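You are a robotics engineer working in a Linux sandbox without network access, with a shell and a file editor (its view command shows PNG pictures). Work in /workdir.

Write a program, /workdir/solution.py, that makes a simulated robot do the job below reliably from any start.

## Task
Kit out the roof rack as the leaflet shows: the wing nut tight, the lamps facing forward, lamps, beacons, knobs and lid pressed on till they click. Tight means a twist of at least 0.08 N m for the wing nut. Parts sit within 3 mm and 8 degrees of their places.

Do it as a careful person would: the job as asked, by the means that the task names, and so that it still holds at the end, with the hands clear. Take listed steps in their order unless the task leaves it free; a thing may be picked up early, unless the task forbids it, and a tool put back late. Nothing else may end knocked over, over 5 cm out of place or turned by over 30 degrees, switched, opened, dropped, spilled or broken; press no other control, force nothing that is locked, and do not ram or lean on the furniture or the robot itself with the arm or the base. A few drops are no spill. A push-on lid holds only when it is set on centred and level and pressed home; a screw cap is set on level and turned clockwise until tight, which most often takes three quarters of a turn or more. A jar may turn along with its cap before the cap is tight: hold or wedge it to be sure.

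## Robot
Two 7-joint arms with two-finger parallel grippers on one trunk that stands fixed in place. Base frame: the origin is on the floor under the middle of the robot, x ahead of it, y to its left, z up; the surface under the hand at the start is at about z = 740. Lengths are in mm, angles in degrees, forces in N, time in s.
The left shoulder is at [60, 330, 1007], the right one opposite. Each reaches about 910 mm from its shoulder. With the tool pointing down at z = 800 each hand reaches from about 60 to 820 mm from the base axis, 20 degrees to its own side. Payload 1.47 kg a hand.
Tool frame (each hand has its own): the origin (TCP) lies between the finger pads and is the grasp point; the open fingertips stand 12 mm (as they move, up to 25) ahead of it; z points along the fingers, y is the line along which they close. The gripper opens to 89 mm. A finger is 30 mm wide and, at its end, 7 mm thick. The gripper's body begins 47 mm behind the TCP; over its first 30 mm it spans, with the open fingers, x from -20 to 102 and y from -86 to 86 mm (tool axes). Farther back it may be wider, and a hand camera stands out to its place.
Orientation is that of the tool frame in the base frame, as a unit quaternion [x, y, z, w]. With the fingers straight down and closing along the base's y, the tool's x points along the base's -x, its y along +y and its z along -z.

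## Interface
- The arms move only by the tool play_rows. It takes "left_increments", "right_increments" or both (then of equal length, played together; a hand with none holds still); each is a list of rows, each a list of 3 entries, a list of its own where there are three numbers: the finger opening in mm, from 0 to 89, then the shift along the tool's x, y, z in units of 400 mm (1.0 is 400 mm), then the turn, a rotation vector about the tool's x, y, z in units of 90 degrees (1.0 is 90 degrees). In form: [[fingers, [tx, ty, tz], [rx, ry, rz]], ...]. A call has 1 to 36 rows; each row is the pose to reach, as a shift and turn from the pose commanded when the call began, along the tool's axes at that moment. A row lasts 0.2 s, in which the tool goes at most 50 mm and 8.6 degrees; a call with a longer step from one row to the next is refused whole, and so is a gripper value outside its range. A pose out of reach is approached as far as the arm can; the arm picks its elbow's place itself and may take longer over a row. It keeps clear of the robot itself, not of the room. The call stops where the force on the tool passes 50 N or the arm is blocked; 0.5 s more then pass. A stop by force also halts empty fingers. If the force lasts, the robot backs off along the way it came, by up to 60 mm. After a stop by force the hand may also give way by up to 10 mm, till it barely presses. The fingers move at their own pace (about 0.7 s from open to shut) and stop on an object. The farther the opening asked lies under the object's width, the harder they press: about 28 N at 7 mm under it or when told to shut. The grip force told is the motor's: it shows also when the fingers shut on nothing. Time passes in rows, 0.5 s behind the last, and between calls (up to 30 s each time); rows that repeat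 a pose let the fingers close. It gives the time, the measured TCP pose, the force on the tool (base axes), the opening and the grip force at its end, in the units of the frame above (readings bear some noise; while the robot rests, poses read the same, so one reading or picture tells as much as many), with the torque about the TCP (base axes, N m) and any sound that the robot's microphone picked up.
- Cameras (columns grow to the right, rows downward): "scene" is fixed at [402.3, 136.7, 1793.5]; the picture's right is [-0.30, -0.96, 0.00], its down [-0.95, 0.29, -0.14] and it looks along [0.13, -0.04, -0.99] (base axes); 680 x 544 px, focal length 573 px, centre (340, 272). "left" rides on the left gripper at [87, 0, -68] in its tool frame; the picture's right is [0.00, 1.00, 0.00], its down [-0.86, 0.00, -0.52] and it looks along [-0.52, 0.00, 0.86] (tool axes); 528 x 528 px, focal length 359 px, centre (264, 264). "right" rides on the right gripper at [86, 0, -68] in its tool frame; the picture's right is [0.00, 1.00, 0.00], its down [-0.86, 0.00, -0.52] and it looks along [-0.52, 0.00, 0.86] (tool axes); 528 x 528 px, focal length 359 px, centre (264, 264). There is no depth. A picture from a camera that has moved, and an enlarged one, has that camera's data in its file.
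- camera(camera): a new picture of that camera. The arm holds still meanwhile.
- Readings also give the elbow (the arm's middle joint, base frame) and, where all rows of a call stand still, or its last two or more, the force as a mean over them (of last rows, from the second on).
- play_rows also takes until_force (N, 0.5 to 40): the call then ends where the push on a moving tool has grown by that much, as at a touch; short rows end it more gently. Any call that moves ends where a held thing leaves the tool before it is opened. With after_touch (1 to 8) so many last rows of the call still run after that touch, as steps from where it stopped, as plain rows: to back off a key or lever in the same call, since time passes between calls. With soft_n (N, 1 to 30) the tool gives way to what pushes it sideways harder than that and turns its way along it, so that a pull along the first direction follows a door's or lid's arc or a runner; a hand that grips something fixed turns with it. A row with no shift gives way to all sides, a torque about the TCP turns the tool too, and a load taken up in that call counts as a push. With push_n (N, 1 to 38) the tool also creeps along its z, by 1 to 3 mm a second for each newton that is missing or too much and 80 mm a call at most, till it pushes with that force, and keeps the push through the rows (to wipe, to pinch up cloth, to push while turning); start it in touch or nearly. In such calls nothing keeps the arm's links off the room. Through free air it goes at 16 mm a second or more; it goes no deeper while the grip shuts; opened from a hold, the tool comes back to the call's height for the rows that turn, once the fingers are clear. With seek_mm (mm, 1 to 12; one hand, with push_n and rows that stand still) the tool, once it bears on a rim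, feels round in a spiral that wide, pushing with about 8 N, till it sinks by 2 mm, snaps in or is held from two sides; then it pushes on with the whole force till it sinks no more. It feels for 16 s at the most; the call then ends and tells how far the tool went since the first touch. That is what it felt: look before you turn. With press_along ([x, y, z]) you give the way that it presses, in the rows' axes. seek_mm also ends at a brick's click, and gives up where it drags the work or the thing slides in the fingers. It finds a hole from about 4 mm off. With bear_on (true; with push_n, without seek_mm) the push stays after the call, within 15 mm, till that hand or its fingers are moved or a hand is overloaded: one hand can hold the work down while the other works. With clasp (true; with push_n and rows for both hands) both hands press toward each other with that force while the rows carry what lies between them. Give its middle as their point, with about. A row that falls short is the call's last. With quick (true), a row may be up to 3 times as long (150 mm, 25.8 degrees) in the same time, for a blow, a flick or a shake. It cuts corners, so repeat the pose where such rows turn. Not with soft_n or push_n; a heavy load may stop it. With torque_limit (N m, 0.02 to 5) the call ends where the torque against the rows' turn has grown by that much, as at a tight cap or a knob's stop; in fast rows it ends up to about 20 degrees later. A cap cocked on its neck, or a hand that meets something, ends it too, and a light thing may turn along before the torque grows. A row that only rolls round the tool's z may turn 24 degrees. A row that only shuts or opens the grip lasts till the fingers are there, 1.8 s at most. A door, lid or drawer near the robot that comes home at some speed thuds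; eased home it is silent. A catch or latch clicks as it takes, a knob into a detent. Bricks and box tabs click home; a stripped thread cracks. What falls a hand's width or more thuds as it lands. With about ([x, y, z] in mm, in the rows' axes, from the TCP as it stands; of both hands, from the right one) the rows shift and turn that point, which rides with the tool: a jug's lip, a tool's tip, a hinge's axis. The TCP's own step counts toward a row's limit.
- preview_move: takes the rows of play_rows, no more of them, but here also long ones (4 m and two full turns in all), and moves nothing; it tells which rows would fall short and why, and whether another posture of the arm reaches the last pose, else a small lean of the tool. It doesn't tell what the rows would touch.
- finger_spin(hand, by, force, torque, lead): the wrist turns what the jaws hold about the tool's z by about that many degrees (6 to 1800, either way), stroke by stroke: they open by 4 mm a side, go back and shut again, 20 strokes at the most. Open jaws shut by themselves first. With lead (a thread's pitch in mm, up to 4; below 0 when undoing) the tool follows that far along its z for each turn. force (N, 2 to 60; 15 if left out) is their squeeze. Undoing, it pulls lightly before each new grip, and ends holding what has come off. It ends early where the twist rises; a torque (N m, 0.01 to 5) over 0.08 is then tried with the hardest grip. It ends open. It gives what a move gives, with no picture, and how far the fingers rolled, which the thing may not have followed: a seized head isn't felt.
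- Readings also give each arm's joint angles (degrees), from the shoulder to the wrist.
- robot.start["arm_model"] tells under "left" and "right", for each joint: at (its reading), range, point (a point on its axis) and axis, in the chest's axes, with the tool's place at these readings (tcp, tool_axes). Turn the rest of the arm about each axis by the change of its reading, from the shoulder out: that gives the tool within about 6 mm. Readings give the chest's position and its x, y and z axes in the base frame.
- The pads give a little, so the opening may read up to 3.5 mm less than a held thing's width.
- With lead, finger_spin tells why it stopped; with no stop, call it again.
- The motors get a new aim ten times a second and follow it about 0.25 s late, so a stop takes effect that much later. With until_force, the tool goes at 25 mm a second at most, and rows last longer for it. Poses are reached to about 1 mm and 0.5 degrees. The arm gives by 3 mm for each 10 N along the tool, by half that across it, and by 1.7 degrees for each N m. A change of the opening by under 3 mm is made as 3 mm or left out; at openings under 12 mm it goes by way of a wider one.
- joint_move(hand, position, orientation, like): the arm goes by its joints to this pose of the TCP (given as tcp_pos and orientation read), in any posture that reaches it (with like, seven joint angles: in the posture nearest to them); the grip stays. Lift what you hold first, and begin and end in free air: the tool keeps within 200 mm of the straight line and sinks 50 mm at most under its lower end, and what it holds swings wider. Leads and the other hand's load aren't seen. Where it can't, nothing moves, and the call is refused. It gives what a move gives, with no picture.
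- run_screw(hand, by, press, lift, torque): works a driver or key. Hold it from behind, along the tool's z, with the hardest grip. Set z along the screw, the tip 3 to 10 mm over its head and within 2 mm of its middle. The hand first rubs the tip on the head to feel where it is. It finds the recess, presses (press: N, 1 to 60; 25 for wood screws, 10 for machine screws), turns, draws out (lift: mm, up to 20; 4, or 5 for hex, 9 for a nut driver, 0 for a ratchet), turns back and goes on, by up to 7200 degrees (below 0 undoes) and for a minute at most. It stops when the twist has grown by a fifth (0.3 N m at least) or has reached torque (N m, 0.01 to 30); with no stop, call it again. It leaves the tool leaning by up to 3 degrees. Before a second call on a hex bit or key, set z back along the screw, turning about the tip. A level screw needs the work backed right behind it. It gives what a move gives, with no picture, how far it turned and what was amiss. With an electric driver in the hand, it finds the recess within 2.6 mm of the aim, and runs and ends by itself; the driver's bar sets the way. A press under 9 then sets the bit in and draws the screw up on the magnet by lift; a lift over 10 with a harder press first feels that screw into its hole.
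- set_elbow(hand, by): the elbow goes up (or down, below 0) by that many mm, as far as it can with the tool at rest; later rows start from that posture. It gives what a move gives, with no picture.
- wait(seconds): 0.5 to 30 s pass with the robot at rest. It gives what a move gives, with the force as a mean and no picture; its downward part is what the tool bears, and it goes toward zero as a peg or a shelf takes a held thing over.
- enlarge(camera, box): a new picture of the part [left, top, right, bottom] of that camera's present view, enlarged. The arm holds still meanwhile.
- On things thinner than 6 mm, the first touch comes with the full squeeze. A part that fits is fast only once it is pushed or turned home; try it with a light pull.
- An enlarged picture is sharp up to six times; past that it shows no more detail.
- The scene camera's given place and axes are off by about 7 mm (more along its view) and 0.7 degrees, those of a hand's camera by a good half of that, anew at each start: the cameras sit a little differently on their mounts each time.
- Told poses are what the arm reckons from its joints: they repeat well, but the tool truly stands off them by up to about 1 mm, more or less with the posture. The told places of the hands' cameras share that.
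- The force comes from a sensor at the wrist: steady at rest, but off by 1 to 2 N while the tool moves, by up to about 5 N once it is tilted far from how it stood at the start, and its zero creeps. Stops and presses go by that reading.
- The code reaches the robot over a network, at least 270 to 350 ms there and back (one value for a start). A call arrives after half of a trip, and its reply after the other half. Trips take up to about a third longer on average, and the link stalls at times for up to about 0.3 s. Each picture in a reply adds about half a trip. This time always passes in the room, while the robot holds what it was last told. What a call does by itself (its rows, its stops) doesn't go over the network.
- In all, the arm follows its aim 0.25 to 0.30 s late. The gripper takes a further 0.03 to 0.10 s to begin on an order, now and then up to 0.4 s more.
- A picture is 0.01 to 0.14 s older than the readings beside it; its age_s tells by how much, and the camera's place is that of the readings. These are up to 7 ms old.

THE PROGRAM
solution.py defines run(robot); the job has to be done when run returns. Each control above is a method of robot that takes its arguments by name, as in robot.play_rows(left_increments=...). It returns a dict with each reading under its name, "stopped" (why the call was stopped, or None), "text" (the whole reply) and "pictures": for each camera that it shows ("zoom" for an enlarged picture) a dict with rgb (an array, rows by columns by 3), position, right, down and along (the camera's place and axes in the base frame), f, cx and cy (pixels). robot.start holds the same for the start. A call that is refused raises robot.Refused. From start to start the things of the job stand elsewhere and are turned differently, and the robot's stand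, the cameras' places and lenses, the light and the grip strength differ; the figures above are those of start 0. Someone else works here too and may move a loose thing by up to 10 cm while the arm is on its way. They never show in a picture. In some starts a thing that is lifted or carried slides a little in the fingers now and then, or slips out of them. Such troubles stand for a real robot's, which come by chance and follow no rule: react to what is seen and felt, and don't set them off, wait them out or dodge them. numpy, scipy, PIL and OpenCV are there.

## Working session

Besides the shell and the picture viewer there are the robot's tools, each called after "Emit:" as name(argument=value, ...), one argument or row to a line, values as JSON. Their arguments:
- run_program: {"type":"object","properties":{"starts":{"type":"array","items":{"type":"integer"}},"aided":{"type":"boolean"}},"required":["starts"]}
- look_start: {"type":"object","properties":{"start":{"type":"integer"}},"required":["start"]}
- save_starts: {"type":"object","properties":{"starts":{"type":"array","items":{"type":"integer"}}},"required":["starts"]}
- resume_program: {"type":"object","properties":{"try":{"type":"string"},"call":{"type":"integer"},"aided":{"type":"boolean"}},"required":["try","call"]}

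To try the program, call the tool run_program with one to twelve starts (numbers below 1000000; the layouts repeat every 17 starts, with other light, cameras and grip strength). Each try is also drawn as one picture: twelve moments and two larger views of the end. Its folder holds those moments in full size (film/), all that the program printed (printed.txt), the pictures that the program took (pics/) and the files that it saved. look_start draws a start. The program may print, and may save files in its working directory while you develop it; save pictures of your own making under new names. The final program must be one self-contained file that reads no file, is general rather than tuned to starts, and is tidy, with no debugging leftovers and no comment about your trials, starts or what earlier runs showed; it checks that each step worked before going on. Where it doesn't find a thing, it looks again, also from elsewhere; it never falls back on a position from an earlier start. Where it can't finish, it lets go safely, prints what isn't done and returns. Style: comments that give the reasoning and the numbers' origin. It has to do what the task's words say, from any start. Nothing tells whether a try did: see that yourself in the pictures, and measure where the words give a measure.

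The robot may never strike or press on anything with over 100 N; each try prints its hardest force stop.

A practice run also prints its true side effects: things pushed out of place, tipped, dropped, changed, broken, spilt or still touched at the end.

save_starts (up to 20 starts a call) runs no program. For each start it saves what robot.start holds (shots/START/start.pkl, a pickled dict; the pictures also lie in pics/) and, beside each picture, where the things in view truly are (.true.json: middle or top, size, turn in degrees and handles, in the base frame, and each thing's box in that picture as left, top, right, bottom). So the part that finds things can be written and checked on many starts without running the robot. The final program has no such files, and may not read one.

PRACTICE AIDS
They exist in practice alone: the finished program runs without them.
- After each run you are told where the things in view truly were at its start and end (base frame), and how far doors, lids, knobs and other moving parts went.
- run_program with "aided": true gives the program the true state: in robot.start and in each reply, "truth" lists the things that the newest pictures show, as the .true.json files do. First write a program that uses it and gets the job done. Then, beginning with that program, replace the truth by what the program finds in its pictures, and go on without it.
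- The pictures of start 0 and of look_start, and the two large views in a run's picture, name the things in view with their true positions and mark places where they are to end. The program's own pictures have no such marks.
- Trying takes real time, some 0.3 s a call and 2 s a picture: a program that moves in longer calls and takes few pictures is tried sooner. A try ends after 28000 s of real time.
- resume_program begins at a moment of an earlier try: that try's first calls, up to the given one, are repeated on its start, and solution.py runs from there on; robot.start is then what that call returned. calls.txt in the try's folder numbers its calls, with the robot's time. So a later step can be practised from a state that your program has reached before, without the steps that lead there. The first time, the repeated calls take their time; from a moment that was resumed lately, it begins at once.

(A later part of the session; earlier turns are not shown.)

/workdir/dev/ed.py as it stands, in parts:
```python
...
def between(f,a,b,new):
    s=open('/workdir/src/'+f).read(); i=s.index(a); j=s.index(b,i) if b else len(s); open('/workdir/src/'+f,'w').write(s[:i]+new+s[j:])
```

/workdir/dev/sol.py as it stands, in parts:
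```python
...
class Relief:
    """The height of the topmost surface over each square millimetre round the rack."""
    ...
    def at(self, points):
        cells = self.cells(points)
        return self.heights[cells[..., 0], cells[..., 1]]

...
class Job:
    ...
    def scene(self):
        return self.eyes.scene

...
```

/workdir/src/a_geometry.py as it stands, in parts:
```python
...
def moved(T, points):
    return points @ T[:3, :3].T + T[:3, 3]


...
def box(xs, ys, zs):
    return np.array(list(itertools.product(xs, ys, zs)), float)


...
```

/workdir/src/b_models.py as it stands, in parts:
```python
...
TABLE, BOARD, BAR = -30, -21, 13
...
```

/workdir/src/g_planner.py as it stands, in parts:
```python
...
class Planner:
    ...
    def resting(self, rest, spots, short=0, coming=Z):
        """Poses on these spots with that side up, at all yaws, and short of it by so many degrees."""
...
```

View /workdir/view/a.png

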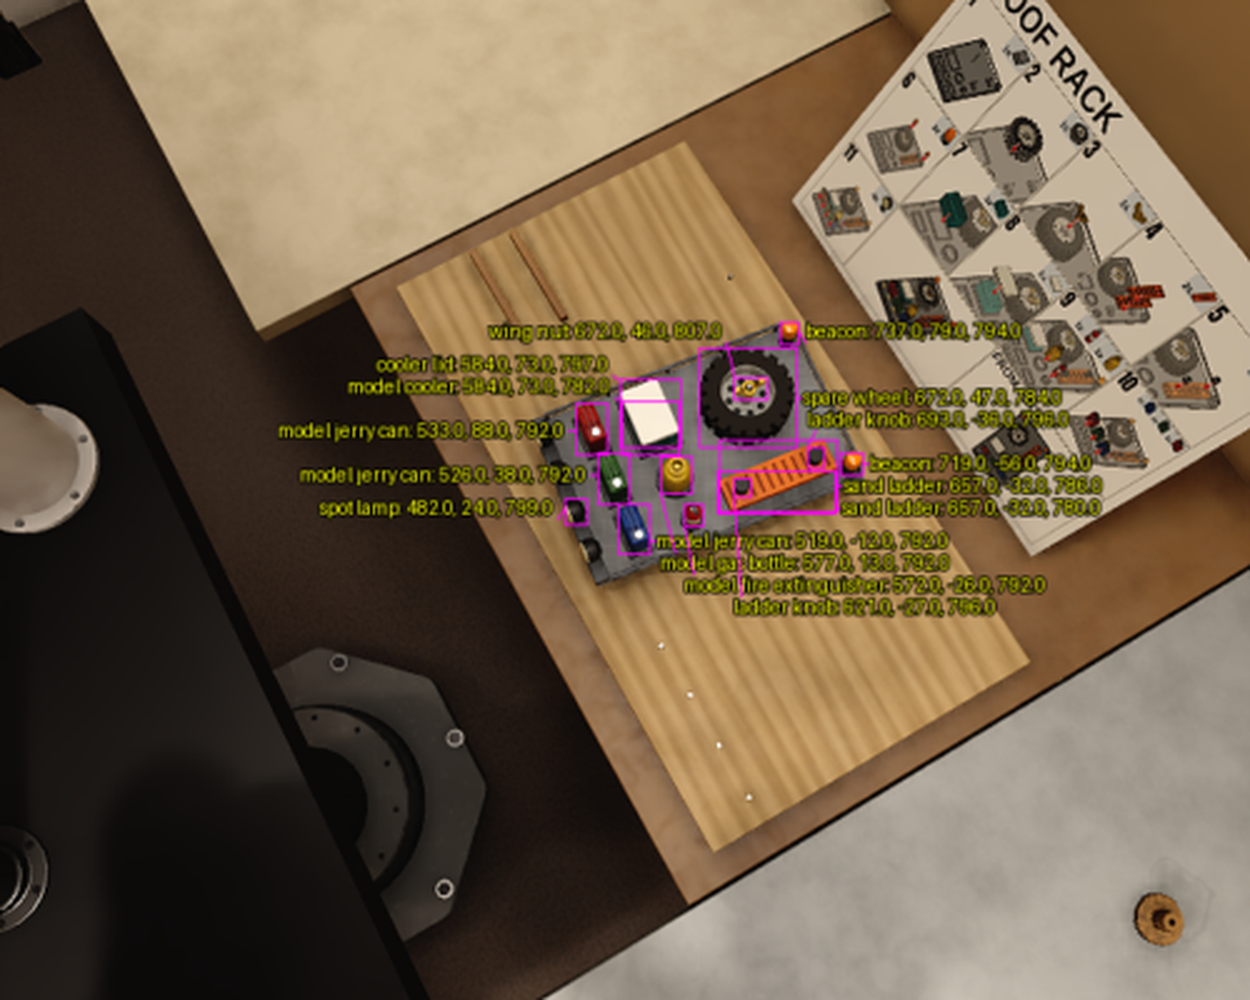

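```bash
cd /workdir/dev; export OMP_NUM_THREADS=1 OPENBLAS_NUM_THREADS=1; sed -i "1a exec(open('/workdir/dev/hooks.py').read())" dist.py; python dist.py
```

```text
0 [614.   70.5 769.6   0. ] [ 199. -225.  222.  219.]
1 [564.  -29.5 769.6   0. ] [ 186. -207.  186.  237.]
2 [564.  -29.5 769.6   0. ] [ 207. -222.  207.  222.]
3 [564.  -29.5 769.6   0. ] [ 207. -255.  207.  189.]
4 [664.  -29.5 769.6   0. ] [ 223. -234.  215.  210.]
5 [614.   20.5 769.6   0. ] [ 216. -213.  216.  231.]
6 [564.  -79.5 769.6   0. ] [ 207. -183.  183.  261.]
7 [ 564.  -129.5  769.6    0. ] [ 210. -222.  210.  222.]
8 [614.   20.5 769.6   0. ] [ 219. -231.  219.  213.]
9 [564.  -29.5 769.6   0. ] [ 210. -243.  210.  201.]
10 [564.  -29.5 769.6   0. ] [ 218. -204.  195.  240.]
11 [564.   70.5 769.6   0. ] [ 208. -216.  224.  228.]
12 [614.   20.5 769.6   0. ] [ 216. -171.  216.  273.]
13 [614.  -29.5 769.6   0. ] [ 219. -252.  219.  192.]
14 [614.   20.5 769.6   0. ] [ 216. -234.  216.  210.]
15 [564.  -29.5 769.6   0. ] [ 213. -174.  213.  270.]
16 [564.   70.5 769.6   0. ] [ 216. -237.  216.  207.]
0 wheel [166. 281.  -9.]
0 red can [-192. -117.   -7.]
0 green can [ -82. -331.   -7.]
0 extinguisher [172. -46.  -8.]
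0 lamp [-182. -171.  -22.]
0 knob [-199.   -5.  -24.]
1 wheel [122. 333.  -9.]
1 red can [ 218. -283.   -7.]
1 blue can [ -67. -328.   -3.]
1 wing nut [-186.  163.  -23.]
1 lamp [-194.  -67.  -22.]
2 wheel [154. 315.  -8.]
2 lid [-184. -232.  -14.]
2 red can [ 179. -117.   -7.]
2 lamp [-181.  -59.  -20.]
2 lamp [ -83. -312.  -13.]
2 knob [-202.  156.  -27.]
3 wheel [ 89. 317.  -8.]
3 lid [-177. -268.  -13.]
3 blue can [ -95. -324.   -2.]
3 beacon [-117.  320.  -22.]
3 wing nut [164.  -8. -19.]
3 lamp [-194.   74.  -22.]
3 knob [183.  50. -24.]
4 wheel [104. 314.  -5.]
4 cooler [-184.   70.  -10.]
4 green can [189. -45.  -9.]
4 extinguisher [ 214. -255.   -7.]
4 beacon [187.  49. -22.]
4 wing nut [166. 221. -20.]
4 lamp [-183.  -48.  -20.]
4 lamp [ -42. -333.  -21.]
4 knob [-138.  322.  -23.]
5 red can [186. -68. -21.]
5 extinguisher [ 224. -271.   -7.]
5 beacon [178.   1. -22.]
5 lamp [-183. -131.  -20.]
5 lamp [-199.  -15.  -22.]
5 knob [-201.   97.  -23.]
6 red can [  64. -314.   -3.]
6 extinguisher [181.  33. -18.]
6 beacon [-198.  187.  -22.]
6 lamp [-200. -253.  -22.]
7 cooler [ 170. -176.  -11.]
7 blue can [-196. -103.   -6.]
7 beacon [-73. 322. -22.]
7 lamp [  13. -326.  -22.]
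7 knob [-190.   57.  -23.]
8 wheel [ 69. 325. -11.]
8 lid [ 161. -137.  -16.]
8 green can [ -76. -327.   -7.]
8 beacon [-198.  -72.  -22.]
8 lamp [-162. -317.  -22.]
8 lamp [-197. -278.  -22.]
8 knob [192.  75. -24.]
9 red can [178.  78.  -4.]
9 blue can [  12. -331.  -10.]
9 extinguisher [ 177. -205.   -7.]
9 beacon [-198.   75.  -22.]
9 lamp [-161. -304.  -14.]
9 lamp [-193.  -58.  -22.]
10 cooler [-100. -331.   -7.]
10 gas bottle [ 192. -182.  -16.]
10 beacon [-191.  119.  -22.]
10 wing nut [234. 291. -24.]
10 lamp [  79. -319.  -21.]
10 lamp [-192. -121.  -22.]
10 knob [ 32. 323. -24.]
11 cooler [ -27. -331.  -15.]
11 blue can [-172. -100.  -11.]
11 gas bottle [193.  -8. -15.]
11 extinguisher [-200. -253.  -19.]
11 beacon [139. 323. -22.]
11 beacon [247. 246. -23.]
11 wing nut [164.  96. -22.]
11 lamp [-192. -167.  -19.]
11 lamp [  70. -310.  -14.]
12 wheel [ 49. 313. -11.]
12 cooler [-180. -103.   -9.]
12 red can [180. -23.  -9.]
12 lamp [  24. -318.  -22.]
12 lamp [  62. -327.  -22.]
12 lamp [ -39. -312.  -18.]
12 knob [158. 172. -15.]
13 green can [186.  27.  -7.]
13 blue can [-116. -324.   -7.]
13 beacon [-201.  222.  -22.]
13 wing nut [180. 104. -23.]
13 lamp [-173. -121.  -13.]
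13 knob [-68. 311. -23.]
14 cooler [  93. -304.   -8.]
14 lid [-174. -208.  -15.]
14 green can [ 185. -209.  -13.]
14 blue can [ -29. -337.  -22.]
14 wing nut [163.  82. -20.]
14 lamp [-191. -310.  -22.]
15 cooler [ 172. -160.  -10.]
15 gas bottle [175.  18.  -6.]
15 knob [-193.  198.  -24.]
16 gas bottle [ 139. -348.  -19.]
16 extinguisher [ 186. -214.   -7.]
16 beacon [200. 236. -22.]
16 lamp [-171.  179.  -17.]
```

View /workdir/view/a.png

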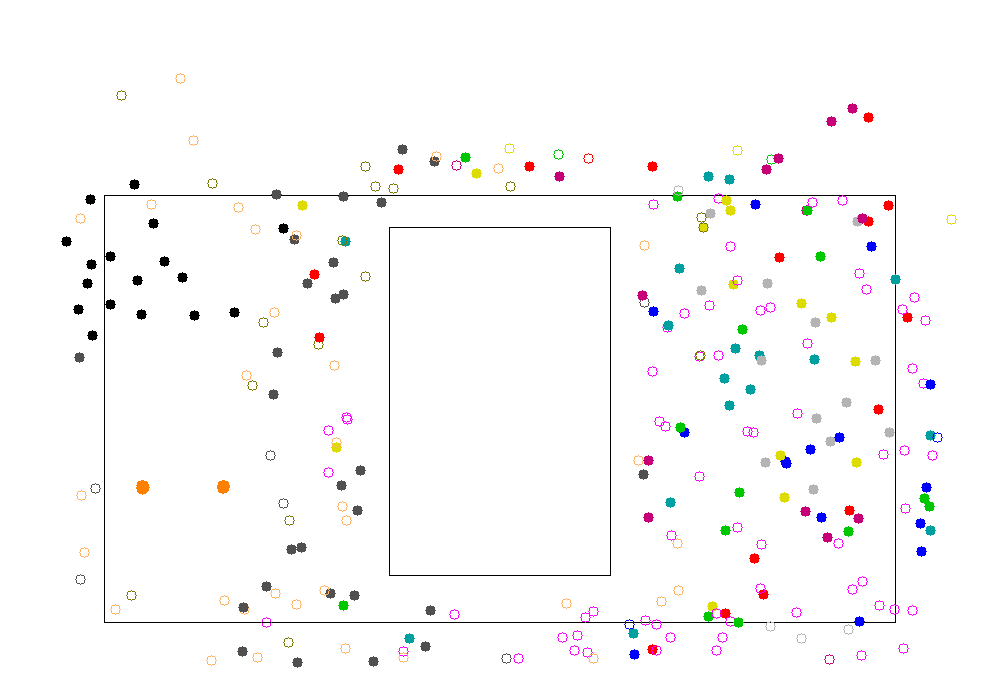

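```bash
cd /workdir/src; cat > /tmp/e1.py <<'E'
import sys; sys.path.insert(0,'/workdir/dev')
from ed import *
f='g_planner.py'
between(f,"    def spots(self):","    def resting(",'''    def spots(self, pull=0.1):
        """A roomy spot on the board to either side of the rack. The pull says how many mm of room
        are given up to come 1 mm nearer to where both arms reach well."""
        relief, station = self.scene.relief(self.part), self.scene.station
        raised = relief.heights > station[2, 3] + BOARD + 1
        space = Relief(relief.centre, cv2.distanceTransform((~raised).astype('u1'), cv2.DIST_L2, 5))
        narrow = np.ptp(self.kind.shape.corners, axis=0).min() < self.kind.shape.radius / 4
        spots = []
        for side in 1, -1:
            grid = moved(station, box(np.arange(-145, 135, 5), side * np.arange(100, 280, 5), [BOARD]))
            merit = np.minimum(space.at(grid), 75) - pull * np.linalg.norm(grid[:, :2] - [520 - 100 * pull, 0], axis=1)
            spots.append(grid[np.where(space.at(grid) > self.kind.shape.radius / (1 + narrow) + 8, merit, merit - 1000).argmax()])
        return spots

''')
E
cat /workdir/dev/ed.py
```

```text
def sub(f,a,b,n=1):
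    s=open('/workdir/src/'+f).read(); assert a in s,(f,a); open('/workdir/src/'+f,'w').write(s.replace(a,b) if n==0 else s.replace(a,b,n))
def between(f,a,b,new):
    s=open('/workdir/src/'+f).read(); i=s.index(a); j=s.index(b,i) if b else len(s); open('/workdir/src/'+f,'w').write(s[:i]+new+s[j:])
```

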